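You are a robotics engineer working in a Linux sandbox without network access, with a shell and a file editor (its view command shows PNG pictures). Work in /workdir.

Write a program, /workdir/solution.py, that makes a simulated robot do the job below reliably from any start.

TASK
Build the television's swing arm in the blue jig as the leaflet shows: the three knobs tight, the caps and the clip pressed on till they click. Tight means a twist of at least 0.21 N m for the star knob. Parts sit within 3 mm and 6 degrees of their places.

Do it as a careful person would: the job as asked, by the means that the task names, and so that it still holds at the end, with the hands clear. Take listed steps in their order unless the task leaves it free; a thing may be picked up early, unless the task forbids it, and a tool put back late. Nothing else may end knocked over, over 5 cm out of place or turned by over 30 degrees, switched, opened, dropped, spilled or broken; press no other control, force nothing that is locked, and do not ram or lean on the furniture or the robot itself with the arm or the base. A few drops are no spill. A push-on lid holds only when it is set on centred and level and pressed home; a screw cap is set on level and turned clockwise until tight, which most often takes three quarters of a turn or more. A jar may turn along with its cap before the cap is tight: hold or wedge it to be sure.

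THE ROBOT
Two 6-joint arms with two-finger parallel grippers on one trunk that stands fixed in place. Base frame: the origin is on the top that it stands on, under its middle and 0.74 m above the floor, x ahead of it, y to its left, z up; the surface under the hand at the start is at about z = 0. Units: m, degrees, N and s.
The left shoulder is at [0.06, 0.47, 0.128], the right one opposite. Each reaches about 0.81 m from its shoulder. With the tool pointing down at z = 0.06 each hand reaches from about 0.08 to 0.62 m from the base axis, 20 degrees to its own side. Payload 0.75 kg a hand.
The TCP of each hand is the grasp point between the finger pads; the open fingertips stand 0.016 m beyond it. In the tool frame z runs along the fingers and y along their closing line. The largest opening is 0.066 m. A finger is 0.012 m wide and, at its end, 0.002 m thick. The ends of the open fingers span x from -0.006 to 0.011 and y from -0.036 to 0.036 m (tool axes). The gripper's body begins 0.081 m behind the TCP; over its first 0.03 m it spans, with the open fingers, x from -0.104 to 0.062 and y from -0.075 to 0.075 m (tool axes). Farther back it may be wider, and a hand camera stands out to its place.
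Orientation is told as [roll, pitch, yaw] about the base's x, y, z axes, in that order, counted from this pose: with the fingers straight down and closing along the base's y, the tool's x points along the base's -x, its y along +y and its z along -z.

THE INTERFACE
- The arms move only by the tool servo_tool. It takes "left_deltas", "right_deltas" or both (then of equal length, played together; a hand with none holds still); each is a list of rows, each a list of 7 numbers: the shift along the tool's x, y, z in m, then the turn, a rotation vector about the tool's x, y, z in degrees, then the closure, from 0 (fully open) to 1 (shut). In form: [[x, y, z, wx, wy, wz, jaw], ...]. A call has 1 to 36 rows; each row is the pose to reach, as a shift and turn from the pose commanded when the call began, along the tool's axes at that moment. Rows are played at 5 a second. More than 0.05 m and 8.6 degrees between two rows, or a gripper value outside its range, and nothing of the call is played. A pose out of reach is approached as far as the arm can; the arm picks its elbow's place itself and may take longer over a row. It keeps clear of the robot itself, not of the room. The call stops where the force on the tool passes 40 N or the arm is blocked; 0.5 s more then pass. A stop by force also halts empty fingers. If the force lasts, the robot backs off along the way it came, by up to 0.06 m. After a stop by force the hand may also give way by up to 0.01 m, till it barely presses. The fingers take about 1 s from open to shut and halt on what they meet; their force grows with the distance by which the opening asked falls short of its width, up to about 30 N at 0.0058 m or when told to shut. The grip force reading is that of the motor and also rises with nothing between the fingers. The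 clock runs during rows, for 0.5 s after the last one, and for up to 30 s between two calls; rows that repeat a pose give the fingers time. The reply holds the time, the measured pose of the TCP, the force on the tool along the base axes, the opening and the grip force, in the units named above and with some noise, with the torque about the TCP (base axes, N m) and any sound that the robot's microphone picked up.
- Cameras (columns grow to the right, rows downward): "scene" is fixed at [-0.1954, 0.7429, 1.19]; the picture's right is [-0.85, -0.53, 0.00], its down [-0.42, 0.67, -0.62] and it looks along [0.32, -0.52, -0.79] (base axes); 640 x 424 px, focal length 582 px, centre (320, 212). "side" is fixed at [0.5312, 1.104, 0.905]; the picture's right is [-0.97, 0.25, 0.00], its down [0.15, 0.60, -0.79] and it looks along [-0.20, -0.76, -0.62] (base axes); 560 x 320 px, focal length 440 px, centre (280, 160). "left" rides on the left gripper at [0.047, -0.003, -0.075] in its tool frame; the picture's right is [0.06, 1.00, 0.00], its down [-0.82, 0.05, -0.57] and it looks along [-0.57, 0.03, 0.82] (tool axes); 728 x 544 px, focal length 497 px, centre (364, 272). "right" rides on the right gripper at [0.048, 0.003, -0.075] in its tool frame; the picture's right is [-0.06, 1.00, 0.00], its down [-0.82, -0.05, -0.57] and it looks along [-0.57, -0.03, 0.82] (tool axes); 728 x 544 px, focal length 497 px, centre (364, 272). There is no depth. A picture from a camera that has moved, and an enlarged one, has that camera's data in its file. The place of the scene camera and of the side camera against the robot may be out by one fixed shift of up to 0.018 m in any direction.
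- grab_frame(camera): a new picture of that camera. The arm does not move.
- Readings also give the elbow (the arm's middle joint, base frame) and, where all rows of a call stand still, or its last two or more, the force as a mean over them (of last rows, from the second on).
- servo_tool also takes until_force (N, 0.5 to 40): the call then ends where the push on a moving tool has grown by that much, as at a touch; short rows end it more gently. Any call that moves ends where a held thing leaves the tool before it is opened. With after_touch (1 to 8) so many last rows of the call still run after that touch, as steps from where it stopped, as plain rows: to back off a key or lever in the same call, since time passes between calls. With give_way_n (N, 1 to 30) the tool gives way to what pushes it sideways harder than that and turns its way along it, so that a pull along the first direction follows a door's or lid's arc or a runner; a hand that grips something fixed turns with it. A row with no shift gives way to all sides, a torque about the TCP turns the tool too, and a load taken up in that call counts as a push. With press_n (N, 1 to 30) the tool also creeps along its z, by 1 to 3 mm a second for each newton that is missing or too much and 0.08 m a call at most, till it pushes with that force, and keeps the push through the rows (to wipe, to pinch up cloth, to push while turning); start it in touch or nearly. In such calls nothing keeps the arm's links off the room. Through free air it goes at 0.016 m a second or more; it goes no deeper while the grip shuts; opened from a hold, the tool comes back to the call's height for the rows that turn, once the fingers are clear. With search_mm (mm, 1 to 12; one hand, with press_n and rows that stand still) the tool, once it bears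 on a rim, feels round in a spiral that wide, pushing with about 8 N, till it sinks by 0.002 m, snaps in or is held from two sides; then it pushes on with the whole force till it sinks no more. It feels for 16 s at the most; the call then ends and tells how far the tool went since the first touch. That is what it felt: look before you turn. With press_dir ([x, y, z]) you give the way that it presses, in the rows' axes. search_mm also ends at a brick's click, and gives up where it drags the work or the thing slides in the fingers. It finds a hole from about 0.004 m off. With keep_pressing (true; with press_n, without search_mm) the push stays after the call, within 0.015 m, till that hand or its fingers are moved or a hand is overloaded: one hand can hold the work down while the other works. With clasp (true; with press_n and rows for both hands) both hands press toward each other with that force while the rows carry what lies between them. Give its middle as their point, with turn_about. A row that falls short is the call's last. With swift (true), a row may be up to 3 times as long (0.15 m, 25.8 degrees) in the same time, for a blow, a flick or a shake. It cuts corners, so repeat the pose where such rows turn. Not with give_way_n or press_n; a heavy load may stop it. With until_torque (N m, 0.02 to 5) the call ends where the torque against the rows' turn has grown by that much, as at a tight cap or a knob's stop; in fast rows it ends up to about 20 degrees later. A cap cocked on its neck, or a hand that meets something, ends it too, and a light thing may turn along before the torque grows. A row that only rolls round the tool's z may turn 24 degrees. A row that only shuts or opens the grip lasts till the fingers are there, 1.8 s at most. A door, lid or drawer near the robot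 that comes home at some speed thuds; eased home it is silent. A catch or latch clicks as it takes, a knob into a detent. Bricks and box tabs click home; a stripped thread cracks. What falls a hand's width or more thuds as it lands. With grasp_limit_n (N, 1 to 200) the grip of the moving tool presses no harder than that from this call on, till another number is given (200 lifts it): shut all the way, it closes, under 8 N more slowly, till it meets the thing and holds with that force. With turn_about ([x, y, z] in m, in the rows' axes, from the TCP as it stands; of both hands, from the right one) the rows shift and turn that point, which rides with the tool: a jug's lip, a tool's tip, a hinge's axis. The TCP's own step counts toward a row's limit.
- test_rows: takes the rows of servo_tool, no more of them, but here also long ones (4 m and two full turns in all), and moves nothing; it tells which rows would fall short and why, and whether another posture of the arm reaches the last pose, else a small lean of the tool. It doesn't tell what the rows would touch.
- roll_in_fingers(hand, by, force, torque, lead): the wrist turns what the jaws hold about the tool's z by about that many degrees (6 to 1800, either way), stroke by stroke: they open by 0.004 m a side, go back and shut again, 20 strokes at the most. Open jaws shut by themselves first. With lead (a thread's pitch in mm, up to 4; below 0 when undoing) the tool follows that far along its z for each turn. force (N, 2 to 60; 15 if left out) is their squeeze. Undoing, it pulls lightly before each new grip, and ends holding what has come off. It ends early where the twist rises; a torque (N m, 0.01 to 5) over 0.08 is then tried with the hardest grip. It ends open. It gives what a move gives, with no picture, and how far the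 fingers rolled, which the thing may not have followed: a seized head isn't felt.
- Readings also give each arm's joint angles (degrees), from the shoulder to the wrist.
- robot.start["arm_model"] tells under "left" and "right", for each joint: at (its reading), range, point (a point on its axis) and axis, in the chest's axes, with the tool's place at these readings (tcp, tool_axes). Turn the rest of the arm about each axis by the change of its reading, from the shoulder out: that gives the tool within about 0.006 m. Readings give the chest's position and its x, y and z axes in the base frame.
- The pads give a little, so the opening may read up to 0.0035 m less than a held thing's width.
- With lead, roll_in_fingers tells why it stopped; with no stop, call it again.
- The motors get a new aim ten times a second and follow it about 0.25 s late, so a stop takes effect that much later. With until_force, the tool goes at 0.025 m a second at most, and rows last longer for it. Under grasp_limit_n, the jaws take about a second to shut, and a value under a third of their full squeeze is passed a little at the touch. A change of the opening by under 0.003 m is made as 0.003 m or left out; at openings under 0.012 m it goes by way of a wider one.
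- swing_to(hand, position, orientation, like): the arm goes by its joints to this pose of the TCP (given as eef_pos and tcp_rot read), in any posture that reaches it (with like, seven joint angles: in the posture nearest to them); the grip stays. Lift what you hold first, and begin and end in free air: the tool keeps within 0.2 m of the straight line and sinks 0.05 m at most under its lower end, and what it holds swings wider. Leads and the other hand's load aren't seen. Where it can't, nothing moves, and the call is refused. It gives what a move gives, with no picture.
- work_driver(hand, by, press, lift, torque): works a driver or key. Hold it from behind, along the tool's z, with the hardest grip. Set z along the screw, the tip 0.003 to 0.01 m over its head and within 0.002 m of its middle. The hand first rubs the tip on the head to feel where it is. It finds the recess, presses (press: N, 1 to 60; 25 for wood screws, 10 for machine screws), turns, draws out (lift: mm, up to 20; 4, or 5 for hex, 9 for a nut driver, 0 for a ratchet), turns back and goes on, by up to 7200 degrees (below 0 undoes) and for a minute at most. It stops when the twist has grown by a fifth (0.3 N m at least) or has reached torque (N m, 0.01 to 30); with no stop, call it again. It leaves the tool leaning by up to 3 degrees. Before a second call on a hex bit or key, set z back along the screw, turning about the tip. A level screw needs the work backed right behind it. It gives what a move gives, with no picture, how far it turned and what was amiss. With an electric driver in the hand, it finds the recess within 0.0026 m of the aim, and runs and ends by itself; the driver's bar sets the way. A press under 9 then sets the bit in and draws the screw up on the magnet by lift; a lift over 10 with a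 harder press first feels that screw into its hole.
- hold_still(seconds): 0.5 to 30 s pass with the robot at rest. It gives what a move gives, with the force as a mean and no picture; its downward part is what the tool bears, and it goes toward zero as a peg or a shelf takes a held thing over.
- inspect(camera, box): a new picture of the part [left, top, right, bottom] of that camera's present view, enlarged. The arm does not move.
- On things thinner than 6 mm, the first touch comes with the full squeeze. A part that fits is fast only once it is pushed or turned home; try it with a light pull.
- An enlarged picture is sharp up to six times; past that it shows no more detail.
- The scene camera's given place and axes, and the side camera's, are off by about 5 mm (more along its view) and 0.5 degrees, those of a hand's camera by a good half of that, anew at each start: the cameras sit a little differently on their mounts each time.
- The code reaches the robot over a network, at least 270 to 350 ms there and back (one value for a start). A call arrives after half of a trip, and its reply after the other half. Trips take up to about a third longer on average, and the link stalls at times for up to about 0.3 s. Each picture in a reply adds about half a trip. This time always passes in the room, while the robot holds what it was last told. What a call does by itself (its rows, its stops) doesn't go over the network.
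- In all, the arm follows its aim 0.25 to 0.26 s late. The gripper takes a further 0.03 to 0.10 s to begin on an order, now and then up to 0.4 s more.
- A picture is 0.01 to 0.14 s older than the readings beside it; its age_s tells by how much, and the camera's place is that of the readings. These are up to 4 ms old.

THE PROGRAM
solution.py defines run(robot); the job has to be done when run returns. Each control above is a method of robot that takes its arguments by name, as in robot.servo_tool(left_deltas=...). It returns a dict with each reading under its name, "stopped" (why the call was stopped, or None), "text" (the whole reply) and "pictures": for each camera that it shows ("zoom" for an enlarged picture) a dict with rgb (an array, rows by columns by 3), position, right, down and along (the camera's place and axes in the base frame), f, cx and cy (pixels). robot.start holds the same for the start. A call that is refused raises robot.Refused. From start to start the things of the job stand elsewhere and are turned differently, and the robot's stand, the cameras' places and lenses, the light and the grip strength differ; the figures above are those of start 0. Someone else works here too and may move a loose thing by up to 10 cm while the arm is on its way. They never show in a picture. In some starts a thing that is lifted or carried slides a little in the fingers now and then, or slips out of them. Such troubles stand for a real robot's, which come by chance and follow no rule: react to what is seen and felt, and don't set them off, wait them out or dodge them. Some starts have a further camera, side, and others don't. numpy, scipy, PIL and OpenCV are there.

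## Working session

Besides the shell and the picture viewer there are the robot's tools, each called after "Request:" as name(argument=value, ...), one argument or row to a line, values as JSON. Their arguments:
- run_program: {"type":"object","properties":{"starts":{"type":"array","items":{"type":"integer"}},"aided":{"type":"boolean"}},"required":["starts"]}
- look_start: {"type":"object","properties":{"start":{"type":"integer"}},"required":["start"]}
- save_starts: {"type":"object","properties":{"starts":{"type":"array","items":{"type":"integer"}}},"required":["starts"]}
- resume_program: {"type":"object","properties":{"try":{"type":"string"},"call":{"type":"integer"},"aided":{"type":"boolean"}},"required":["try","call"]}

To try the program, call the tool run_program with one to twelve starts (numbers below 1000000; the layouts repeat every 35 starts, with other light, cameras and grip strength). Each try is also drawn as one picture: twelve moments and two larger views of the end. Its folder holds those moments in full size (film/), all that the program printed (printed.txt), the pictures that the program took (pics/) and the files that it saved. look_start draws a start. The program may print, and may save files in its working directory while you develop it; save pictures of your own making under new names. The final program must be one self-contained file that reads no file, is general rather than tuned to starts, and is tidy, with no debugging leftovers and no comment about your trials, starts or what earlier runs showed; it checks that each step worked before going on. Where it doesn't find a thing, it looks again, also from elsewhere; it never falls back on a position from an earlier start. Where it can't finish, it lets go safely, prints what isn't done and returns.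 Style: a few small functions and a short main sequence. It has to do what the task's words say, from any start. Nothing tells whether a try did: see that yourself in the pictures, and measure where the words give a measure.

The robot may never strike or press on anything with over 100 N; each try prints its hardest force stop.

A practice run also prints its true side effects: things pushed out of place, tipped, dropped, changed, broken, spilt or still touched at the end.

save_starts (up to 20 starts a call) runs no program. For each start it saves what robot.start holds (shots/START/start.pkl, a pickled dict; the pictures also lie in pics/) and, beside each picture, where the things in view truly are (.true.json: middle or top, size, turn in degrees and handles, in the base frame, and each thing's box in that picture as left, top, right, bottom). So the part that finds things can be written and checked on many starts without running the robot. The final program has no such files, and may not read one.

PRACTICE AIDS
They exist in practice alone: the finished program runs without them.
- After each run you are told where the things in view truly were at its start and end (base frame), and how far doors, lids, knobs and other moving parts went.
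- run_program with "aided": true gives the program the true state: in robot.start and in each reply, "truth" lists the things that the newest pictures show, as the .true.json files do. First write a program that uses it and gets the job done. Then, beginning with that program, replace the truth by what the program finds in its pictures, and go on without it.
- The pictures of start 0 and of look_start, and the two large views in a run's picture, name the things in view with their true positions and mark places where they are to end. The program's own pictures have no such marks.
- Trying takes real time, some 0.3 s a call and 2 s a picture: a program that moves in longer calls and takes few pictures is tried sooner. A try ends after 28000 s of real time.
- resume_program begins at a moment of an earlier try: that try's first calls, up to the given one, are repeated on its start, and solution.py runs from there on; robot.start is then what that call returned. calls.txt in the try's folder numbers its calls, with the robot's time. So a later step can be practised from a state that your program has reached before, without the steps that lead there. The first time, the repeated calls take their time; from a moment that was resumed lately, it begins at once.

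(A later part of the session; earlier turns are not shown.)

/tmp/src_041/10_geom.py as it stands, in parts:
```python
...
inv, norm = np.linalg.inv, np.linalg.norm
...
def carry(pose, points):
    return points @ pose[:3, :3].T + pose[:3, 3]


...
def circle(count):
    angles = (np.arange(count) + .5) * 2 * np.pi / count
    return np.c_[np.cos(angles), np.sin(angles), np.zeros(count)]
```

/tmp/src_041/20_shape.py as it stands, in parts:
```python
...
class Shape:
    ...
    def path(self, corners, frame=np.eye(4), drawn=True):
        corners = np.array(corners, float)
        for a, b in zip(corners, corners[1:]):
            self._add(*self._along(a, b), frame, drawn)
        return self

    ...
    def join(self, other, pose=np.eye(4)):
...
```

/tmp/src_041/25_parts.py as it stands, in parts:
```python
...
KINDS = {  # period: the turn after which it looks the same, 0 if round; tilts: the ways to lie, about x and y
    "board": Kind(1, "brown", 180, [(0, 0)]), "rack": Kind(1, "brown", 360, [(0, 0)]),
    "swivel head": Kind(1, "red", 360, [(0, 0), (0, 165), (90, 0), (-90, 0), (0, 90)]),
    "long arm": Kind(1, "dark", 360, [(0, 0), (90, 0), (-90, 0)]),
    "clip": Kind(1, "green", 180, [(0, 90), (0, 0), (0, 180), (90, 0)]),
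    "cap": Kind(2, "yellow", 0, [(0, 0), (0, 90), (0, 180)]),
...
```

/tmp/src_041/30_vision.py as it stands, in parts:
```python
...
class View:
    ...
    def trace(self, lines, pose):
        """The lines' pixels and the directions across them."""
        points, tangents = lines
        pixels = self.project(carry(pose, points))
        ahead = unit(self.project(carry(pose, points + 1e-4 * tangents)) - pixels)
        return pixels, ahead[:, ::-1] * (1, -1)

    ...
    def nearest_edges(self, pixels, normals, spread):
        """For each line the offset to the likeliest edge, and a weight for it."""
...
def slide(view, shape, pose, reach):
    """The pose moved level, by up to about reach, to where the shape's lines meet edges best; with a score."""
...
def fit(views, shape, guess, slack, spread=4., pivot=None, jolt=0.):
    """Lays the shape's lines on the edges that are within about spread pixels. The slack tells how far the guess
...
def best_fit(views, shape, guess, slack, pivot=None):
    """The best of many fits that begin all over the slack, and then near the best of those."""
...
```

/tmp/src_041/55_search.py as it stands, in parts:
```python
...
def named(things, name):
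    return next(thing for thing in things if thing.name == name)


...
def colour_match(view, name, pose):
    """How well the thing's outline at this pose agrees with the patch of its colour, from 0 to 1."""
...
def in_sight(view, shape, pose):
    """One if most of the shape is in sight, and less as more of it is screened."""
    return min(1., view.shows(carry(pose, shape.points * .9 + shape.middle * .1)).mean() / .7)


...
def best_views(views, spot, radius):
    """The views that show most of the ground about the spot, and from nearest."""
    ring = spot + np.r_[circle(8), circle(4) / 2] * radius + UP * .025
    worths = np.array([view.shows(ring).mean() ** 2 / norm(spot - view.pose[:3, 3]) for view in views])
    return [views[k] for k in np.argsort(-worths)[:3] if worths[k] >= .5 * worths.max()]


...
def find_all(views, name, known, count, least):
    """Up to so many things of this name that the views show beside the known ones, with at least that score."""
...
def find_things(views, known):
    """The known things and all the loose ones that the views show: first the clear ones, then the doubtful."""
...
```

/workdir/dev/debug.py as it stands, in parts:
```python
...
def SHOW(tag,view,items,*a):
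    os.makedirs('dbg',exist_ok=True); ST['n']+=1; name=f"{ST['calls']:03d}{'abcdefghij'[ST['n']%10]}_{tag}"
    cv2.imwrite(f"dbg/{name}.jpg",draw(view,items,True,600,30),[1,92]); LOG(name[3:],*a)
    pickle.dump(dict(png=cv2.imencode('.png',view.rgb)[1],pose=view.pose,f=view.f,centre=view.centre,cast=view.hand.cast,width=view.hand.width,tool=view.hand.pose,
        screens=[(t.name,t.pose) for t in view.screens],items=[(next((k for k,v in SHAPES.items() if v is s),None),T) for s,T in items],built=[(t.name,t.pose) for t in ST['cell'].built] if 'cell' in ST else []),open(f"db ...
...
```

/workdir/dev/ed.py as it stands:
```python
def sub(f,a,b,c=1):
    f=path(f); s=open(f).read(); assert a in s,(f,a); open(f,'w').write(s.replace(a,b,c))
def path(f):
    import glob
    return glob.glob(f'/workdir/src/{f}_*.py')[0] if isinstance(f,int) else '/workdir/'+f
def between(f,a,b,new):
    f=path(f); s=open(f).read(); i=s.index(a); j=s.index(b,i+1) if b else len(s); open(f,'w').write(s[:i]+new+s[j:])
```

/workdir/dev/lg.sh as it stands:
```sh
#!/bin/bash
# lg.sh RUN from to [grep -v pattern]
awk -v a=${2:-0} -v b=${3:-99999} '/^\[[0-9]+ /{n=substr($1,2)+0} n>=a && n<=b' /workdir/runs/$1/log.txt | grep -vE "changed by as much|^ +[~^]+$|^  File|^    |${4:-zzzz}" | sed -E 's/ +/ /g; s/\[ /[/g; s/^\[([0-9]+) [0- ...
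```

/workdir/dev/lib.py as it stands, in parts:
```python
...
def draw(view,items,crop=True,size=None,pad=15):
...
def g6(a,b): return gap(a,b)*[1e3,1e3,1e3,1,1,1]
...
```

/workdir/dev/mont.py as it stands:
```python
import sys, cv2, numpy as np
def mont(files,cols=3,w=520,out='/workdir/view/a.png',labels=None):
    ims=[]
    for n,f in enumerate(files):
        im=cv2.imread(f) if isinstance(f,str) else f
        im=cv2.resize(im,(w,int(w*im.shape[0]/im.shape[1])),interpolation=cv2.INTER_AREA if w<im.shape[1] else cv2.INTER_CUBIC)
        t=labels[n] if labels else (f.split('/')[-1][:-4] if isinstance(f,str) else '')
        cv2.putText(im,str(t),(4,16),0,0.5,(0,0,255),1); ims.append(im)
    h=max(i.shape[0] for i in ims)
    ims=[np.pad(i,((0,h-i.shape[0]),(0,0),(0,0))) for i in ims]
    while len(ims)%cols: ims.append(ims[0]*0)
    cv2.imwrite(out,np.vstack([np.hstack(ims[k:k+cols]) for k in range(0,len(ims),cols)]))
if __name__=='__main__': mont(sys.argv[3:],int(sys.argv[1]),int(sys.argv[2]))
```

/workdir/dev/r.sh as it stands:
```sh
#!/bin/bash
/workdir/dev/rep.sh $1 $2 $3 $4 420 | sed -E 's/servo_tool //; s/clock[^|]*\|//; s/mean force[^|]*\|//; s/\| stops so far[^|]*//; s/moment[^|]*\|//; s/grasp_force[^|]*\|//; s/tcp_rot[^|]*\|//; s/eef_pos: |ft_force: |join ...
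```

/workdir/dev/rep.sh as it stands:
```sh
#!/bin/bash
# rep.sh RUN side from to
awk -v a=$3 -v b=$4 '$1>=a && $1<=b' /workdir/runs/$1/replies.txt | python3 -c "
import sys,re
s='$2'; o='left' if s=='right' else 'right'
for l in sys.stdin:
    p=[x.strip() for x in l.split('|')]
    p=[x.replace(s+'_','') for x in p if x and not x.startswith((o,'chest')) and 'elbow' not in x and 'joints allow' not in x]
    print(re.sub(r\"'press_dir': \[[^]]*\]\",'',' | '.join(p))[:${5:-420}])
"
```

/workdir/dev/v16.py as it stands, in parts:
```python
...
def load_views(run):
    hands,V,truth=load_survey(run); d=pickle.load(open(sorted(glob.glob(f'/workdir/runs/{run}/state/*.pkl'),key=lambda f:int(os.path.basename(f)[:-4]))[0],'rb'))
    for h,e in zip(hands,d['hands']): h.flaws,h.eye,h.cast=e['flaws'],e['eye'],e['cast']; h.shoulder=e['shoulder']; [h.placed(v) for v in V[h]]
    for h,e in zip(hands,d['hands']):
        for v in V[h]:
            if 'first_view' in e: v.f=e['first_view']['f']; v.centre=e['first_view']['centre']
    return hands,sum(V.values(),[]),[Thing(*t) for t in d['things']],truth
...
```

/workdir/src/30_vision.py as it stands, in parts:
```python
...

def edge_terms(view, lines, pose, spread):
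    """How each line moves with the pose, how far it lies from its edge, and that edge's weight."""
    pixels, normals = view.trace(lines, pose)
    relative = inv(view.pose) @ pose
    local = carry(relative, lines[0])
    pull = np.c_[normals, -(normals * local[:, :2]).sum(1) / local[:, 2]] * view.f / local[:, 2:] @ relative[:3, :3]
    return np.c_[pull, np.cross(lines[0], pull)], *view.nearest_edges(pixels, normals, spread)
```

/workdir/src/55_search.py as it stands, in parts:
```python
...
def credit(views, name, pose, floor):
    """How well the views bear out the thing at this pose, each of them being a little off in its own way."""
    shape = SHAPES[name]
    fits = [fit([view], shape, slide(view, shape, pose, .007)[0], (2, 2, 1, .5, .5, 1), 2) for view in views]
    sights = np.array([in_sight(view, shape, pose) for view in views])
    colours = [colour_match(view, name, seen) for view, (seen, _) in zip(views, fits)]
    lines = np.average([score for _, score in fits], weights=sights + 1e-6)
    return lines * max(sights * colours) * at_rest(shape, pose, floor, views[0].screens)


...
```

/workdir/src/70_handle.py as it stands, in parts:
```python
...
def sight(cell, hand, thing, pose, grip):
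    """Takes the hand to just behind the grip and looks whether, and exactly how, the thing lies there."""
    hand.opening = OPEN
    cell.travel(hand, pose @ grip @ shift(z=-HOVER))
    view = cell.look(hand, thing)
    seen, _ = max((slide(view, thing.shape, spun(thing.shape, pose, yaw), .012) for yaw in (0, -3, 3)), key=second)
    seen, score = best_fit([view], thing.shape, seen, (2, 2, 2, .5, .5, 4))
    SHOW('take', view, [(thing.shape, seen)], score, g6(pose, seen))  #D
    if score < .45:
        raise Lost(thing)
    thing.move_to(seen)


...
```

View /workdir/view/a.png

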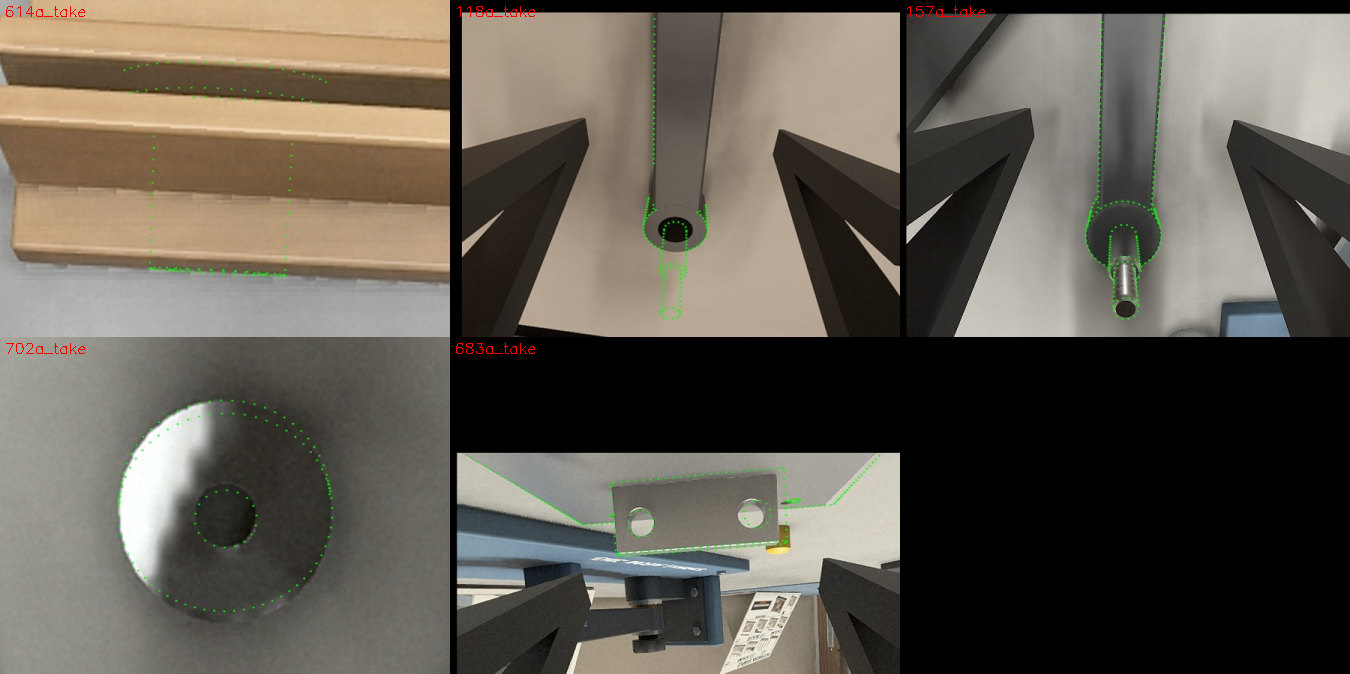

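```bash
cd /workdir/dev && cat v16.py | head -30; cat > /tmp/e2.py <<'E'
from ed import *
sub(30,'def edge_terms(','''def met_all_round(view, shape, pose):
    """The share of the shape's lines that meet edges, marked down if it is only those of some directions."""
    pixels, normals = view.trace(view.lines(shape, pose), pose)
    if len(pixels) < 8:
        return 0.
    met, across = view.nearest_edges(pixels, normals, 1.)[1], (normals @ circle(16)[:8, :2].T) ** 4
    return min(met.mean(), 1.8 * (met @ across / (across.sum(0) + 2)).min())


def edge_terms(''')
sub(70,'''    seen, score = best_fit([view], thing.shape, seen, (2, 2, 2, .5, .5, 4))
    SHOW('take', view, [(thing.shape, seen)], score, g6(pose, seen))  #D
    if score < .45:
''','''    seen, _ = best_fit([view], thing.shape, seen, (2, 2, 2, .5, .5, 4))
    SHOW('take', view, [(thing.shape, seen)], _, met_all_round(view, thing.shape, seen), g6(pose, seen))  #D
    if met_all_round(view, thing.shape, seen) < .45:
''')
sub(55,'''    fits = [fit([view], shape, slide(view, shape, pose, .007)[0], (2, 2, 1, .5, .5, 1), 2) for view in views]
''','''    fits = [(view, fit([view], shape, slide(view, shape, pose, .007)[0], (2, 2, 1, .5, .5, 1), 2)[0]) for view in views]
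''')
sub(55,'''    colours = [colour_match(view, name, seen) for view, (seen, _) in zip(views, fits)]
    lines = np.average([score for _, score in fits], weights=sights + 1e-6)
''','''    colours = [colour_match(view, name, seen) for view, seen in fits]
    lines = np.average([met_all_round(view, shape, seen) for view, seen in fits], weights=sights + 1e-6)
''')
E
PYTHONPATH=. python3 /tmp/e2.py; ls
```

```text
import lib
from lib import *
def load_views(run):
    hands,V,truth=load_survey(run); d=pickle.load(open(sorted(glob.glob(f'/workdir/runs/{run}/state/*.pkl'),key=lambda f:int(os.path.basename(f)[:-4]))[0],'rb'))
    for h,e in zip(hands,d['hands']): h.flaws,h.eye,h.cast=e['flaws'],e['eye'],e['cast']; h.shoulder=e['shoulder']; [h.placed(v) for v in V[h]]
    for h,e in zip(hands,d['hands']):
        for v in V[h]:
            if 'first_view' in e: v.f=e['first_view']['f']; v.centre=e['first_view']['centre']
    return hands,sum(V.values(),[]),[Thing(*t) for t in d['things']],truth
if __name__=='__main__':
  for run in sys.argv[1:]:
    hands,views,st,truth=load_views(run); jig=named(st,'jig'); lf=named(st,'leaflet'); t=time.time()
    views=[screened(v,[jig,*robot_parts(hands)]) for v in views]
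    ns=[len(v.lines(lf.shape,lf.pose)[0]) for v in views]
    sc=[]
    for y in range(-120,121,20):
        p,s=fit(views,lf.shape,lf.pose@at(0,y),(20,20,2,.5,1,3),8); sc.append((int(g6(np.eye(4),inv(jig.pose)@p)[0]),round(float(s),2)))
    print(run,round(time.time()-t),views[0].f,[n for n in ns if n>8],sc,flush=True)
__pycache__
base.py
build.sh
c9.py
cams7.pkl
debug.py
e0.py
e1.py
e2.py
e3.py
e4.py
e5.py
e6.py
e7.py
ed.py
err.pkl
f1.py
g1.py
g2.py
g3.py
k1.py
lg.sh
lib.py
m1.py
m2.py
m3.py
m4.py
m5.py
m6.py
mont.py
p1.py
p1.sh
p10.py
p11.py
p12.py
p13.py
p2.py
p3.py
p4.py
p5.py
p6.py
p7.py
p8.py
p9.py
q1.py
r.sh
rep.sh
resume.txt
s2.py
sm.py
t1.py
t2.py
t3.py
t4.py
t_survey.py
undef.py
v1.py
v10.py
v11.py
v12.py
v12.sh
v13.py
v14.py
v15.py
v16.py
v17.py
v2.py
v3.py
v4.py
v5.py
v6.py
v7.py
v8.py
v9.py
y1.py
```

```bash
cd /workdir/dev && cat > v18.py <<'E'
import lib
from lib import *
from v16 import load_views
cv2.setNumThreads(1)
for run in sys.argv[1:]:
    hands,views,st,truth=load_views(run); furn=[t for t in st if t.name not in KINDS]; out=[]
    lib.LOG=lambda *a:out.append(a)
    t=time.time(); things=find_things(views,furn); good,bad=[],[]
    for n,fs in out:
        if n=='washers': continue
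        for m,s in fs: (good if any(norm(x.middle-m)<.008 for x in st if x.name==n) else bad).append((s,n,m))
    missing=[x.name for x in st if not any(y.name==x.name and norm(x.middle-y.middle)<.008 for y in things)]
    print(run,round(time.time()-t),'low',[g[:2] for g in sorted(good)[:3]],'BAD',sorted(bad)[::-1][:2],'MISSING',missing,flush=True)
E
ls ../runs | grep -E '^0(33|41)_' | xargs -P2 -n3 timeout 570 python3 v18.py
```

```text
033_start42 22 low [(0.65, 'bush'), (0.7, 'bush'), (0.7, 'short arm')] BAD [] MISSING []
033_start38 41 low [(0.61, 'bush'), (0.65, 'short arm'), (0.67, 'plate')] BAD [] MISSING []
033_start45 26 low [(0.67, 'bush'), (0.68, 'short arm'), (0.72, 'board')] BAD [] MISSING []
033_start47 23 low [(0.69, 'bush'), (0.71, 'bush'), (0.71, 'bush')] BAD [] MISSING []
033_start39 40 low [(0.64, 'bush'), (0.68, 'short arm'), (0.69, 'bush')] BAD [] MISSING []
033_start48 31 low [(0.68, 'short arm'), (0.71, 'bush'), (0.75, 'swivel head')] BAD [] MISSING []
033_start40 41 low [(0.63, 'plate'), (0.68, 'short arm'), (0.76, 'clip')] BAD [(0.84, 'plate', [0.248, 0.392, 0.009])] MISSING ['plate']
033_start50 37 low [(0.66, 'bush'), (0.69, 'short arm'), (0.7, 'plate')] BAD [] MISSING []
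033_start61 40 low [(0.48, 'rack'), (0.68, 'short arm'), (0.75, 'clip')] BAD [(0.38, 'rack', [0.312, -0.212, 0.016])] MISSING []
033_start52 31 low [(0.69, 'short arm'), (0.72, 'clip'), (0.72, 'plate')] BAD [] MISSING []
033_start66 27 low [(0.68, 'bush'), (0.7, 'plate'), (0.7, 'short arm')] BAD [(0.66, 'short arm', [0.667, -0.206, 0.017])] MISSING []
041_start71 24 low [(0.67, 'bush'), (0.7, 'short arm'), (0.76, 'board')] BAD [] MISSING []
033_start69 33 low [(0.66, 'plate'), (0.71, 'short arm'), (0.73, 'bush')] BAD [] MISSING []
041_start75 33 low [(0.71, 'short arm'), (0.72, 'bush'), (0.73, 'bush')] BAD [] MISSING []
041_start79 34 low [(0.69, 'short arm'), (0.71, 'bush'), (0.74, 'bush')] BAD [] MISSING []
041_start78 29 low [(0.77, 'clip'), (0.78, 'short arm'), (0.8, 'board')] BAD [] MISSING []
041_start83 33 low [(0.7, 'short arm'), (0.76, 'bush'), (0.78, 'bush')] BAD [] MISSING []
041_start89 33 low [(0.67, 'bush'), (0.73, 'short arm'), (0.79, 'bush')] BAD [] MISSING []
041_start90 29 low [(0.67, 'bush'), (0.68, 'short arm'), (0.73, 'bush')] BAD [] MISSING []
041_start88 45 low [(0.64, 'plate'), (0.66, 'bush'), (0.66, 'short arm')] BAD [(0.56, 'bush', [0.082, 0.009, 0.011])] MISSING ['bush']
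041_start92 30 low [(0.69, 'bush'), (0.73, 'short arm'), (0.75, 'rack')] BAD [] MISSING []
041_start93 29 low [(0.62, 'bush'), (0.65, 'bush'), (0.68, 'short arm')] BAD [] MISSING []
041_start97 28 low [(0.6, 'rack'), (0.67, 'short arm'), (0.71, 'board')] BAD [] MISSING []
041_start99 20 low [(0.69, 'bush'), (0.7, 'bush'), (0.72, 'clip')] BAD [] MISSING []
```

```bash
cd /workdir/dev && cat > /tmp/p4.py <<'E'
import sys; sys.path.insert(0,'/workdir/dev')
import lib
from lib import *
from v16 import load_views
lib.LOG=print
hands,views,st,truth=load_views('033_start66')
known=[t for t in st if t.name not in('short arm','plate')]
fs=find_all(views,'short arm',known,2,.5); k=0
for f in fs:
    for v in best_views(views,f.middle,f.shape.radius*.7):
        print(f.middle,met_all_round(v,f.shape,f.pose),in_sight(v,f.shape,f.pose),len(v.lines(f.shape,f.pose)[0]))
        lf=named(st,'leaflet')
        cv2.imwrite(f'/tmp/i{k}.png',draw(v,[(f.shape,f.pose)],True,500,90)); k+=1
os.system('python3 /workdir/dev/mont.py 3 450 '+' '.join(f'/tmp/i{i}.png' for i in range(k)))
E
python3 /tmp/p4.py
```

```text
short arm [([0.125, 0.2, 0.035], 0.7), ([0.667, -0.206, 0.017], 0.66)]
[0.1254 0.1999 0.0346] 0.601868000503278 1.0 328
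[0.1254 0.1999 0.0346] 0.5883629925518374 1.0 296
[0.1254 0.1999 0.0346] 0.6636689177203547 1.0 255
[ 0.6673 -0.2059  0.0169] 0.679371942988769 0.9663865546218489 198
```

View /workdir/view/a.png

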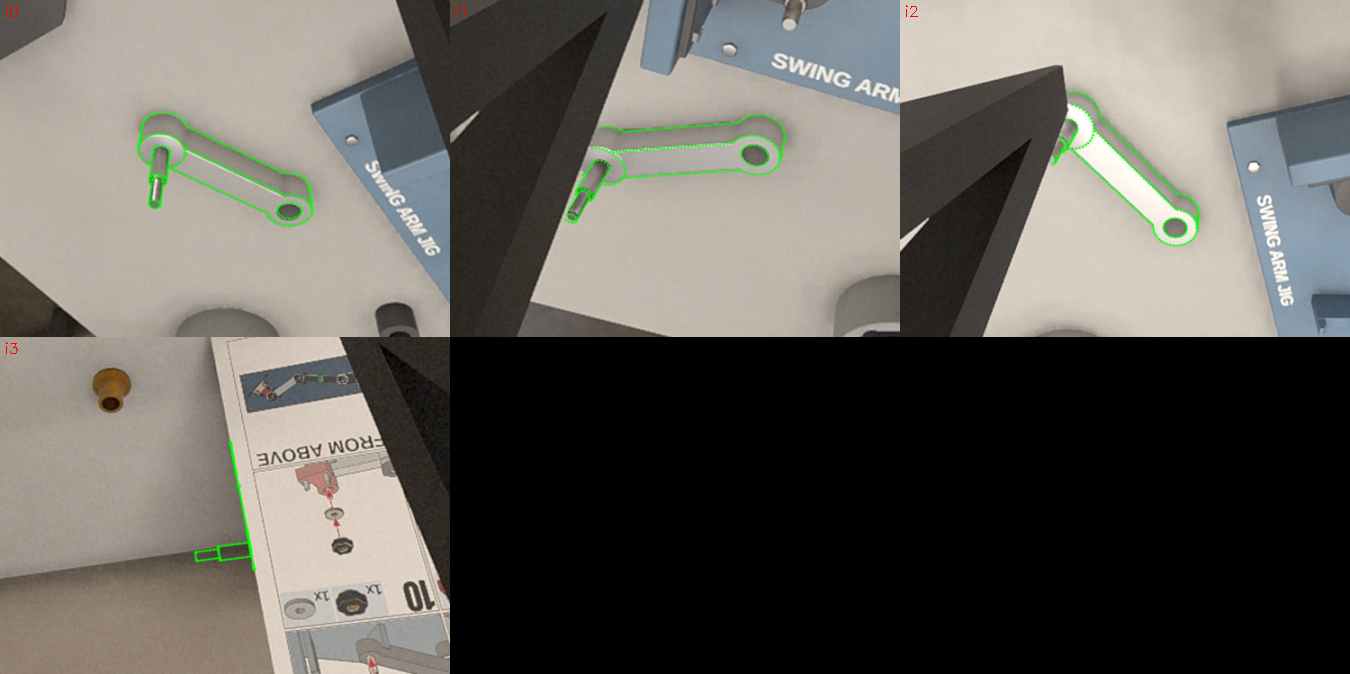

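```bash
cd /workdir && cat src/20_shape.py; sed -n 138,160p src/25_parts.py; grep -n "in_sight" src/*.py
```

```text
# ---------------------------------------------------------------- shapes

class Shape:
    """The edges of a thing and the convex solids that hide them. It is drawn up in millimetres."""

    def __init__(self, spacing=2.):
        self.spacing = spacing
        self.edges, self.marks = np.zeros((0, 6)), np.zeros((0, 6))
        self.flanks = np.zeros((0, 7))
        self.solids, self.points = [], np.zeros((0, 3))

    def _add(self, points, tangents, frame, drawn):
        rows = np.c_[carry(frame, points * MM), unit(tangents) @ frame[:3, :3].T]
        if drawn:
            self.marks = np.r_[self.marks, rows]
        else:
            self.edges = np.r_[self.edges, rows]

    def _along(self, a, b):
        count = int(norm(b - a) / self.spacing + .37) + 1
        return a + np.outer((np.arange(count) + .5) / count, b - a), np.tile(b - a, (count, 1))

    def path(self, corners, frame=np.eye(4), drawn=True):
        corners = np.array(corners, float)
        for a, b in zip(corners, corners[1:]):
            self._add(*self._along(a, b), frame, drawn)
        return self

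    def ring(self, radius, z, frame=np.eye(4), drawn=True):
        spokes = circle(max(12, int(6.3 * radius / self.spacing)))
        self._add(spokes * radius + UP * z, np.cross(UP, spokes), frame, drawn)
        return self

    def solid(self, outline, low, high, frame=np.eye(4)):
        """An upright body on a convex, counter-clockwise outline."""
        corners = np.array(outline, float)[:, :2]
        sides = np.roll(corners, -1, 0) - corners
        normals = np.r_[unit(np.c_[sides[:, 1], -sides[:, 0], 0 * sides[:, 0]]), [UP, -UP]]
        offsets = np.r_[(normals[:-2, :2] * corners).sum(1), high, -low] * MM
        self.solids.append(np.c_[normals, -offsets] @ inv(frame))
        self.points = np.r_[self.points, carry(frame, np.array([(*xy, z) for xy in corners for z in (low, high)]) * MM)]
        return self

    def hull(self, corners):
        self.solids.append(np.unique(ConvexHull(np.array(corners) * MM).equations.round(7), axis=0))
        self.points = np.r_[self.points, np.array(corners) * MM]
        return self

    def prism(self, outline, low, high, frame=np.eye(4)):
        for z in (low, high):
            self.path([(*corner, z) for corner in [*outline, outline[0]]], frame, False)
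        for corner in outline:
            self.path([(*corner, low), (*corner, high)], frame, False)
        return self.solid(outline, low, high, frame)

    def box(self, x0, x1, y0, y1, low, high, frame=np.eye(4)):
        return self.prism([(x0, y0), (x1, y0), (x1, y1), (x0, y1)], low, high, frame)

    def rod(self, radius, low, high, frame=np.eye(4)):
        centres, axes = self._along(UP * low, UP * high)
        rows = np.c_[carry(frame, centres * MM), unit(axes) @ frame[:3, :3].T, [radius * MM] * len(axes)]
        self.flanks = np.r_[self.flanks, rows]
        self.ring(radius, low, frame, False).ring(radius, high, frame, False)
        return self.solid(circle(20 if radius > 9 else 12) * radius * 1.01, low, high, frame)

    def join(self, other, pose=np.eye(4)):
        for name in ("edges", "marks", "flanks"):
            rows = getattr(other, name)
            rows = np.c_[carry(pose, rows[:, :3]), rows[:, 3:6] @ pose[:3, :3].T, rows[:, 6:]]
            setattr(self, name, np.r_[getattr(self, name), rows])
        self.solids += [planes @ inv(pose) for planes in other.solids]
        self.points = np.r_[self.points, carry(pose, other.points)]
        return self

    def crop(self, spot, radius):
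        """Keeps the lines near the spot."""
        for name in ("edges", "marks", "flanks"):
            rows = getattr(self, name)
            setattr(self, name, rows[norm(rows[:, :3] - spot, axis=1) < radius])
        return self

    def middle(self):
        return (self.points.min(0) + self.points.max(0)) / 2

    def radius(self):
        return norm(self.points - self.middle, axis=1).max()

    def planes(self):
        return np.concatenate(self.solids), np.cumsum([0] + [len(planes) for planes in self.solids[:-1]])

    def distance(self, points):
        """About how far the points lie outside the shape."""
        planes, starts = self.planes
        heights = planes[:, :3] @ points.reshape(-1, 3).T + planes[:, 3:]
        return np.min([heights[a:b].max(0) for a, b in zip(starts, [*starts[1:], None])], 0).reshape(points.shape[:-1])

    def trimmed(self):
        """Drops the edges that are buried in the shape or flush with its faces."""
        points, tangents = self.edges[:, None, :3], self.edges[:, None, 3:]
        across = unit(np.cross(tangents, [.31, .57, .76]))
        spokes = circle(16) * .7 * MM
        around = points + spokes[:, :1] * across + spokes[:, 1:2] * np.cross(tangents, across)
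        inside = (self.distance(around) < 1e-6).sum(1)
        self.edges = self.edges[(abs(inside - 8) > 1) & (inside < 15)]
        return self

    def hides(self, eye, points):
        planes, starts = self.planes
        ahead = self.middle - eye
        hidden = (unit(points - eye) @ ahead) ** 2 > ahead @ ahead - (self.radius + MM) ** 2
        if hidden.any():
            room = -(planes[:, :3] @ eye + planes[:, 3] + .25 * MM).astype(np.float32)[:, None]
            rate = planes[:, :3].astype(np.float32) @ (points[hidden] - eye).astype(np.float32).T + 1e-12
            share = room / rate
            enter, leave = np.where(rate < 0, share, 0), np.where(rate > 0, share, 1)
            hidden[hidden] = np.any([enter[a:b].max(0) < np.minimum(leave[a:b].min(0), 1)
                                     for a, b in zip(starts, [*starts[1:], None])], 0)
        return hidden

    def outline(self, eye):
        """Points and tangents of all its lines as seen from the eye, hidden or not."""
        centres, axes, radii = self.flanks[:, :3], self.flanks[:, 3:6], self.flanks[:, 6:]
        aside = np.cross(axes, eye - centres)
        lean = np.minimum(radii / (norm(aside, axis=1, keepdims=True) + 1e-9), 1)
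        aside = unit(aside)
        middle, half = centres + radii * lean * np.cross(aside, axes), radii * np.sqrt(1 - lean ** 2) * aside
        seen = lean[:, 0] < 1
        rows = np.r_[self.edges, self.marks, np.c_[middle + half, axes][seen], np.c_[middle - half, axes][seen]]
        return rows[:, :3], rows[:, 3:]


class Thing:
    def __init__(self, name, pose, shape=None):
        self.name, self.shape = name, shape or SHAPES[name]
        self.move_to(pose)

    def move_to(self, pose):
        self.pose, self.back, self.middle = pose, inv(pose), carry(pose, self.shape.middle)

    def distance(self, points):
        return self.shape.distance(carry(self.back, points))

    def touches(self, other):
        return self.distance(carry(other.pose, other.shape.edges[:, :3])).min() < .012

    def hides(self, eye, points):
        return self.shape.hides(carry(self.back, eye), carry(self.back, points))


src/55_search.py:65:def in_sight(view, shape, pose):
src/55_search.py:89:    sights = np.array([in_sight(view, shape, pose) for view in views])
```

```bash
cd /workdir/dev && python3 -c "
from ed import *
sub(55,'carry(pose, shape.points * .9 + shape.middle * .1)','carry(pose, shape.edges[:, :3] * .9 + shape.middle * .1)')" && ls ../runs | grep -E '^0(33|41)_' | xargs -P2 -n3 timeout 570 python3 v18.py | cut -c1-170
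```

```text
033_start42 27 low [(0.65, 'bush'), (0.7, 'bush'), (0.7, 'short arm')] BAD [] MISSING []
033_start38 48 low [(0.61, 'bush'), (0.65, 'short arm'), (0.67, 'plate')] BAD [] MISSING []
033_start45 30 low [(0.67, 'bush'), (0.68, 'short arm'), (0.72, 'board')] BAD [] MISSING []
033_start47 27 low [(0.69, 'bush'), (0.71, 'bush'), (0.71, 'bush')] BAD [] MISSING []
033_start39 46 low [(0.64, 'bush'), (0.68, 'short arm'), (0.69, 'bush')] BAD [] MISSING []
033_start48 34 low [(0.68, 'short arm'), (0.71, 'bush'), (0.75, 'swivel head')] BAD [] MISSING []
033_start40 46 low [(0.63, 'plate'), (0.68, 'short arm'), (0.76, 'clip')] BAD [(0.84, 'plate', [0.248, 0.392, 0.009])] MISSING ['plate']
033_start50 39 low [(0.66, 'bush'), (0.69, 'short arm'), (0.7, 'plate')] BAD [] MISSING []
033_start61 42 low [(0.68, 'short arm'), (0.75, 'clip'), (0.77, 'swivel head')] BAD [(0.37, 'rack', [0.312, -0.212, 0.016])] MISSING ['rack']
033_start52 36 low [(0.69, 'short arm'), (0.72, 'clip'), (0.72, 'plate')] BAD [] MISSING []
033_start66 31 low [(0.68, 'bush'), (0.7, 'plate'), (0.7, 'short arm')] BAD [(0.6, 'short arm', [0.667, -0.206, 0.017])] MISSING []
041_start71 27 low [(0.67, 'bush'), (0.7, 'short arm'), (0.76, 'board')] BAD [] MISSING []
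033_start69 38 low [(0.66, 'plate'), (0.71, 'short arm'), (0.73, 'bush')] BAD [] MISSING []
041_start75 39 low [(0.71, 'short arm'), (0.72, 'bush'), (0.73, 'bush')] BAD [] MISSING []
041_start79 35 low [(0.69, 'short arm'), (0.71, 'bush'), (0.74, 'bush')] BAD [] MISSING []
041_start78 30 low [(0.77, 'clip'), (0.78, 'short arm'), (0.8, 'board')] BAD [] MISSING []
041_start83 35 low [(0.7, 'short arm'), (0.76, 'bush'), (0.78, 'bush')] BAD [] MISSING []
041_start89 34 low [(0.67, 'bush'), (0.73, 'short arm'), (0.79, 'bush')] BAD [] MISSING []
041_start90 29 low [(0.67, 'bush'), (0.68, 'short arm'), (0.73, 'bush')] BAD [] MISSING []
041_start88 44 low [(0.64, 'plate'), (0.66, 'bush'), (0.66, 'short arm')] BAD [(0.56, 'bush', [0.082, 0.009, 0.011])] MISSING ['bush']
041_start92 30 low [(0.69, 'bush'), (0.73, 'short arm'), (0.76, 'rack')] BAD [] MISSING []
041_start93 28 low [(0.62, 'bush'), (0.65, 'bush'), (0.68, 'short arm')] BAD [] MISSING []
041_start97 28 low [(0.6, 'rack'), (0.67, 'short arm'), (0.71, 'board')] BAD [] MISSING []
041_start99 21 low [(0.69, 'bush'), (0.7, 'bush'), (0.72, 'clip')] BAD [] MISSING []
```

```bash
cd /workdir && dev/lg.sh 041_start83 570 640 | cut -c1-170 | grep -vE 'eased|pressed'; dev/lg.sh 041_start92 222 262 | cut -c1-170 | grep -vE 'eased|pressed|twist'
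```

```text
571 laid [-1. 1.1 0.1 -0.2 0.2 0.1]
573 step swivel head right -0.0 final [0.11 0.081 0. ] 0.0 [0.351 -0.033 0.099] 0.0 [57.497 37.393 55.043 -1.234 86.542 19.647]
578 a_take 0.7478 [-1.6 0.4 -0.4 0.1 0.1 0.2]
580 stage [-0.8 -0.7 0.5 -0.4 0.1 0. ]
581 width 0.0331 [-1. -0.4 -1.1 0.1 0.1 0.1]
582 tool 27.8435 0.1327 0.0012
582 vantage [(-20, 33, 1.51)]
587 a_held 0.7397 [0.5 -0.2 0.4 0.6 0.3 -0.7]
587 TRUE swivel head [0.379, -0.056, 0.177] -140.0 tilt 0 [0.157, 0.196] 
587 tool 28.3741 0.8141 0.0012
587 b_work 0.7064 [0.1 0.2 0.1 -0.2 0.2 0.7]
590 stage [13. -9.8 21.5 0.8 -2.1 -1.2]
591 again [13.5 -9.8 17.5 1.1 -1.6 -0.9]
592 STOPPED  the force on the tool passed its limit at 40 N (the readings are from after the stop)
593 again [14.1 -9.2 17.6 0.7 -1.4 -0.8]
593 TROUBLE the swivel head is held up above its post
593 let go swivel head -0.0004
598 a_held 0.7141 [-2.5 0.3 -0.3 -1.1 -11.6 1. ]
598 TRUE swivel head [0.107, 0.065, 0.045] -91.0 tilt 11 [0.019, 0.072] 
598 TROUBLE the right hand does not reach
598 let go swivel head -0.0983
603 a_held 0.6924 [-0. -0.2 0.1 0.7 0. 0.1]
603 TRUE swivel head [0.11, -0.054, 0.057] -150.0 tilt 1 [0.037, 0.077] 
605 stage [0. -0.8 5.5 -0.1 -0.2 0.1]
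606 laid [-0.2 -0.4 -0.1 0.5 -0.1 -0.1]
608 step swivel head right -0.61 final [0.128 -0.05 0. ] 0.0 [0.351 -0.033 0.099] 0.0 [57.656 36.133 57.256 -1.234 85.59 -160.194]
613 a_take 0.6383 [-0.2 0. -2.2 -0.2 0.2 0. ]
615 stage [-0.3 -1.7 4.3 -0.5 0. 0.1]
617 width 0.0331 [0.3 -0.1 -0.7 -0.1 0. 0.1]
618 tool 9.7035 0.1404 0.0012
618 vantage [(20, 18, 1.7)]
621 a_held 0.6056 [1.1 -0. -1.6 0. 1.5 0. ]
621 TRUE swivel head [0.336, -0.07, 0.177] -140.0 tilt 1 [0.157, 0.197] 
621 tool 9.5206 1.6337 0.0012
621 b_work 0.6738 [-1.7 0.7 0.2 -0.5 0.4 -2.2]
624 stage [0. 0.2 -0.9 -0.8 0.3 -0.3]
625 wiggled [1.3 -1.1 1.5 -0.2 -0.2 -0.3]
627 down [1.5 -0.5 19.7 0.7 -0.5 -0.3]
628 a_held 0.6082 [0.1 0. -0.1 -0.1 0.8 0. ]
628 TRUE swivel head [0.335, -0.042, 0.139] -142.0 tilt 0 [0.119, 0.159] 
628 DOWN swivel head [1.1 -0.2 20. 1.1 -1. -0.3]
629 STOPPED  it sank and bears again, or is held from two sides
629 down search [2.3 -0.7 5.6 1.3 -1.2 -0.1]
630 a_held 0.6052 [-0.1 -0.1 -0.3 0.2 -2.1 -0.7]
630 TRUE swivel head [0.336, -0.042, 0.125] -142.0 tilt 3 [0.104, 0.147] 
630 DOWN swivel head [1.6 -0.5 5.7 0.1 0.8 0.6]
632 down [2.5 -0.7 0.5 0.4 0.3 0.6]
633 a_held 0.6149 [0. 0. -0.1 -0.1 1.1 -0.4]
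633 TRUE swivel head [0.336, -0.043, 0.12] -141.0 tilt 1 [0.099, 0.14] 
633 DOWN swivel head [1.8 -0.9 0.6 0.9 -0.4 1.1]
635 vantage [(0, 0, 1.97)]
637 a_stack 0.6281 [-0.6 0. -0.1 0.3 -0.1 -0.6]
637 b_sits 0.758 [0.2 0.1 2.3 1.3 -2.6 0.2] [0.76, 0.76, 0.38]
637 TRUE swivel head [0.335, -0.043, 0.12] -140.0 tilt 2 [0.099, 0.141] ERR [-0.7 3.8 1.6]
637 SAVED 13 built
637 step steel washer right -0.48 final [0.306 -0.2 0.018] 0.0866 [0.351 -0.033 0.121] 0.0 [57.497 37.316 51.893 -1.234 89.769 19.647]
640 a_take 0.8042 [-3.1 -4.1 0.4 0.3 -0.2 0. ]
224 STOPPED  the force on the tool passed its limit at 40 N (the readings are from after the stop)
234 stroke 0.1 [0.9 6.2 1.6] 0.0291
241 stroke 0.07 [-0.1 0.9 3.3] 0.0291
248 stroke 0.32 [-0.4 3.7 2.4] 0.0298
250 TROUBLE the right hand does not reach
250 step knob left -0.04 final [0.287 0.055 0.073] 0.6781 [0.288 0.055 0.066] 0.0 [-60.402 25.724 80.424 -2.184 73.876 5.604]
250 vantage [(0, 0, 2.0)]
254 a_stack 0.4925 [-0.7 0.9 -0. 0.1 0. -0.4]
254 b_sits 0.775 [-0.3 0.1 -0.2 0.7 2. 7.2] [0.78, 0.78, 0.77]
254 TRUE star knob [0.288, 0.055, 0.075] 123.0 tilt 0 [0.067, 0.084] ERR [-0.3 0.1 0.5]
257 stage [0.6 1. 4.6 -0.1 -0.1 0.1]
259 width 0.0315 [-0.2 0.5 -0.7 -0.1 -0. -0.1]
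259 down [-0.3 0.1 -0.2 0.7 2. 7.2]
260 a_held 0.7138 [-0.6 -0. 0.4 -0.2 -0.9 0.1]
260 TRUE star knob [0.288, 0.055, 0.075] 123.0 tilt 0 [0.067, 0.084] 
260 DOWN knob [-0.2 -0.3 -0.6 0.1 1.5 7. ]
```

```bash
cd /workdir && dev/r.sh 041_start83 right 583 598 | cut -c1-200; dev/r.sh 041_start92 right 243 251 | cut -c1-200; cd dev; python3 -c "
from ed import *
sub(55,'carry(pose, shape.edges[:, :3] * .9 + shape.middle * .1)','carry(pose, shape.samples)')
sub(20,'''    @functools.cached_property
    def planes(''','''    @functools.cached_property
    def samples(self):
        \"\"\"Points that are spread evenly over it, a little way in from its edges.\"\"\"
        _, rows = np.unique((self.edges[:, :3] * 5 / self.radius).round(), axis=0, return_index=True)
        return self.edges[rows, :3] * .9 + self.middle * .1

    @functools.cached_property
    def planes(''')"
cat > /tmp/p4.py <<'E'
import sys; sys.path.insert(0,'/workdir/dev')
import lib
from lib import *
from v16 import load_views
lib.LOG=print
hands,views,st,truth=load_views('033_start66')
find_all(views,'short arm',[t for t in st if t.name not in('short arm','plate')],2,.3)
hands,views,st,truth=load_views('033_start61')
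known=[t for t in st if t.name not in KINDS or t.name=='board']
fs=find_all(views,'rack',known,2,.2); k=0
for f in [named(st,'rack')]+fs[:1]:
    for v in best_views(views,f.middle,f.shape.radius*.7):
        print(f.middle,met_all_round(v,f.shape,f.pose),in_sight(v,f.shape,f.pose),len(v.lines(f.shape,f.pose)[0]),colour_match(v,'rack',f.pose))
        cv2.imwrite(f'/tmp/i{k}.png',draw(v,[(f.shape,f.pose)],True,500,90)); k+=1
os.system('python3 /workdir/dev/mont.py 3 450 '+' '.join(f'/tmp/i{i}.png' for i in range(k)))
E
python3 /tmp/p4.py
```

```text
583 {21}  [0.2957 -0.1134 0.3015] |  [11.9 18.1 12.0] |  0.0331 |  [56.7 16.0 0.0 54.3 -0.4 108.3 2.3] 
584 {15}  [0.2967 -0.4456 0.2634] |  [10.3 2.6 6.3] |  0.0331 |  [5.5 -23.4 0.0 106.5 0.4 95.6 8.1] 
585 {21}  [0.4205 -0.1176 0.2168] |  [-17.5 -17.7 -10.8] |  0.0331 |  [44.7 31.4 0.0 46.5 -0.9 101.1 14.5] 
586 {5}  [0.3925 -0.0372 0.175] |  [-16.5 -22.6 -10.6] |  0.0331 |  [53.0 43.9 0.0 32.3 -1.5 102.8 15.6] 
587 grab_frame {'camera': 'right'} taken
588 {14}  [0.3657 -0.0306 0.1584] |  [25.2 21.3 4.2] |  0.0331 |  [55.8 39.8 0.0 43.1 -1.8 97.3 19.6] 
589 {8}  [0.3637 -0.0321 0.1597] |  [28.8 16.8 6.0] |  0.0333 |  [56.0 36.8 0.0 48.2 -1.9 93.2 19.1] 
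590 {6}  [0.3631 -0.0327 0.1597] |  [32.1 8.2 12.0] |  0.0333 |  [56.0 34.7 0.0 51.9 -1.9 89.8 19.1] 
591 {7}  [0.3636 -0.0328 0.1556] |  [13.5 -28.3 10.2] |  0.0333 |  [55.7 34.9 0.0 52.2 -1.3 89.4 18.6] 
592 {5}  [0.3638 -0.0335 0.1558] |  [-5.2 -8.2 -2.7] |  0.0331 |  [55.4 35.1 0.0 51.9 -0.7 89.9 18.5] | stopped in row 5 (right hand): the force on the tool passed its li
593 {6}  [0.3642 -0.0322 0.1557] |  [0.9 -9.2 4.6] |  0.0331 |  [55.7 35.4 0.0 51.4 -1.3 90.0 18.5] 
594 {21}  [0.3476 -0.3789 0.2633] |  [11.7 4.5 6.3] |  0.0331 |  [17.8 -11.5 0.0 95.9 -0.3 94.3 11.9] 
595 {5}  [0.2957 -0.4368 0.254] |  [10.2 2.6 6.3] |  0.0331 |  [8.1 -23.2 0.0 108.2 -0.1 94.2 9.8] 
596 {21}  [0.1863 -0.0034 0.2746] |  [-5.8 -24.0 -15.7] |  0.0331 |  [74.9 30.8 0.0 35.8 -0.2 112.5 0.7] 
597 {16}  [0.1007 0.0928 0.0468] |  [-0.1 3.2 2.2] |  0.0331 |  [86.0 48.6 0.0 48.2 -0.5 82.7 -1.2] 
598 grab_frame {'camera': 'right'} taken
243 {14}  [0.2847 0.0611 0.0856] |  [-8.9 -18.7 -6.3] |  0.0442 |  [66.2 54.7 0.0 29.1 2.6 96.4 -144.4] 
244 {8}  [0.2848 0.0616 0.0992] |  [-9.5 -23.1 -5.1] |  0.0442 |  [66.2 55.8 0.0 24.4 2.6 99.8 -145.0] 
245 {3}  [0.2852 0.0611 0.0947] |  [4.1 6.9 5.3] |  0.0442 |  [66.2 56.2 0.0 24.5 2.4 99.7 -144.9] 
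246 {1}  [0.2844 0.0602 0.0884] |  [4.5 8.9 4.4] |  0.0442 |  [66.2 56.7 0.0 24.8 2.4 99.7 -145.0] 
247 {1}  [0.2872 0.0582 0.088] |  [-8.0 -21.6 0.1] |   0.0312 |  [66.0 56.7 0.0 24.7 2.0 100.0 -144.9] 
248 {15 'until_torque': 0.25}  [0.2858 0.0598 0.0871] |  [-1.7 -7.1 0.2] |  0.0298 |  [66.1 57.6 0.0 23.1 2.5 100.8 153.5] 
249 {1}  [0.2849 0.0599 0.0872] |  [-2.6 -8.2 0.0] |   0.0438 |  [66.1 57.6 0.0 23.2 2.7 100.8 154.7] 
250 {14}  [0.2848 0.0605 0.0825] |  [4.5 9.1 1.7] |  0.0438 |  [66.2 57.8 0.0 23.7 2.6 100.2 -144.4] 
251 {21}  [0.4064 -0.2133 0.2536] |  [14.8 11.1 8.7] |  0.0438 |  [35.4 15.6 0.0 64.3 2.5 100.8 -70.9] 
short arm [([0.125, 0.2, 0.035], 0.7), ([0.667, -0.206, 0.017], 0.53)]
rack [([0.288, -0.244, 0.018], 0.25)]
[0.4703 0.4572 0.0121] 0.1870385079919564 1.0 394 0.109717868338558
[0.4703 0.4572 0.0121] 0.24376479103309162 1.0 432 0.24207011686143573
[0.4703 0.4572 0.0121] 0.20775692131727239 1.0 416 0.3652173913043478
[ 0.2875 -0.2435  0.0184] 0.07442603891290775 1.0 410 0.8235919234856536
[ 0.2875 -0.2435  0.0184] 0.23145115583678494 1.0 434 0.6870229007633588
[ 0.2875 -0.2435  0.0184] 0.24870104279998387 1.0 480 0.7548476454293629
```

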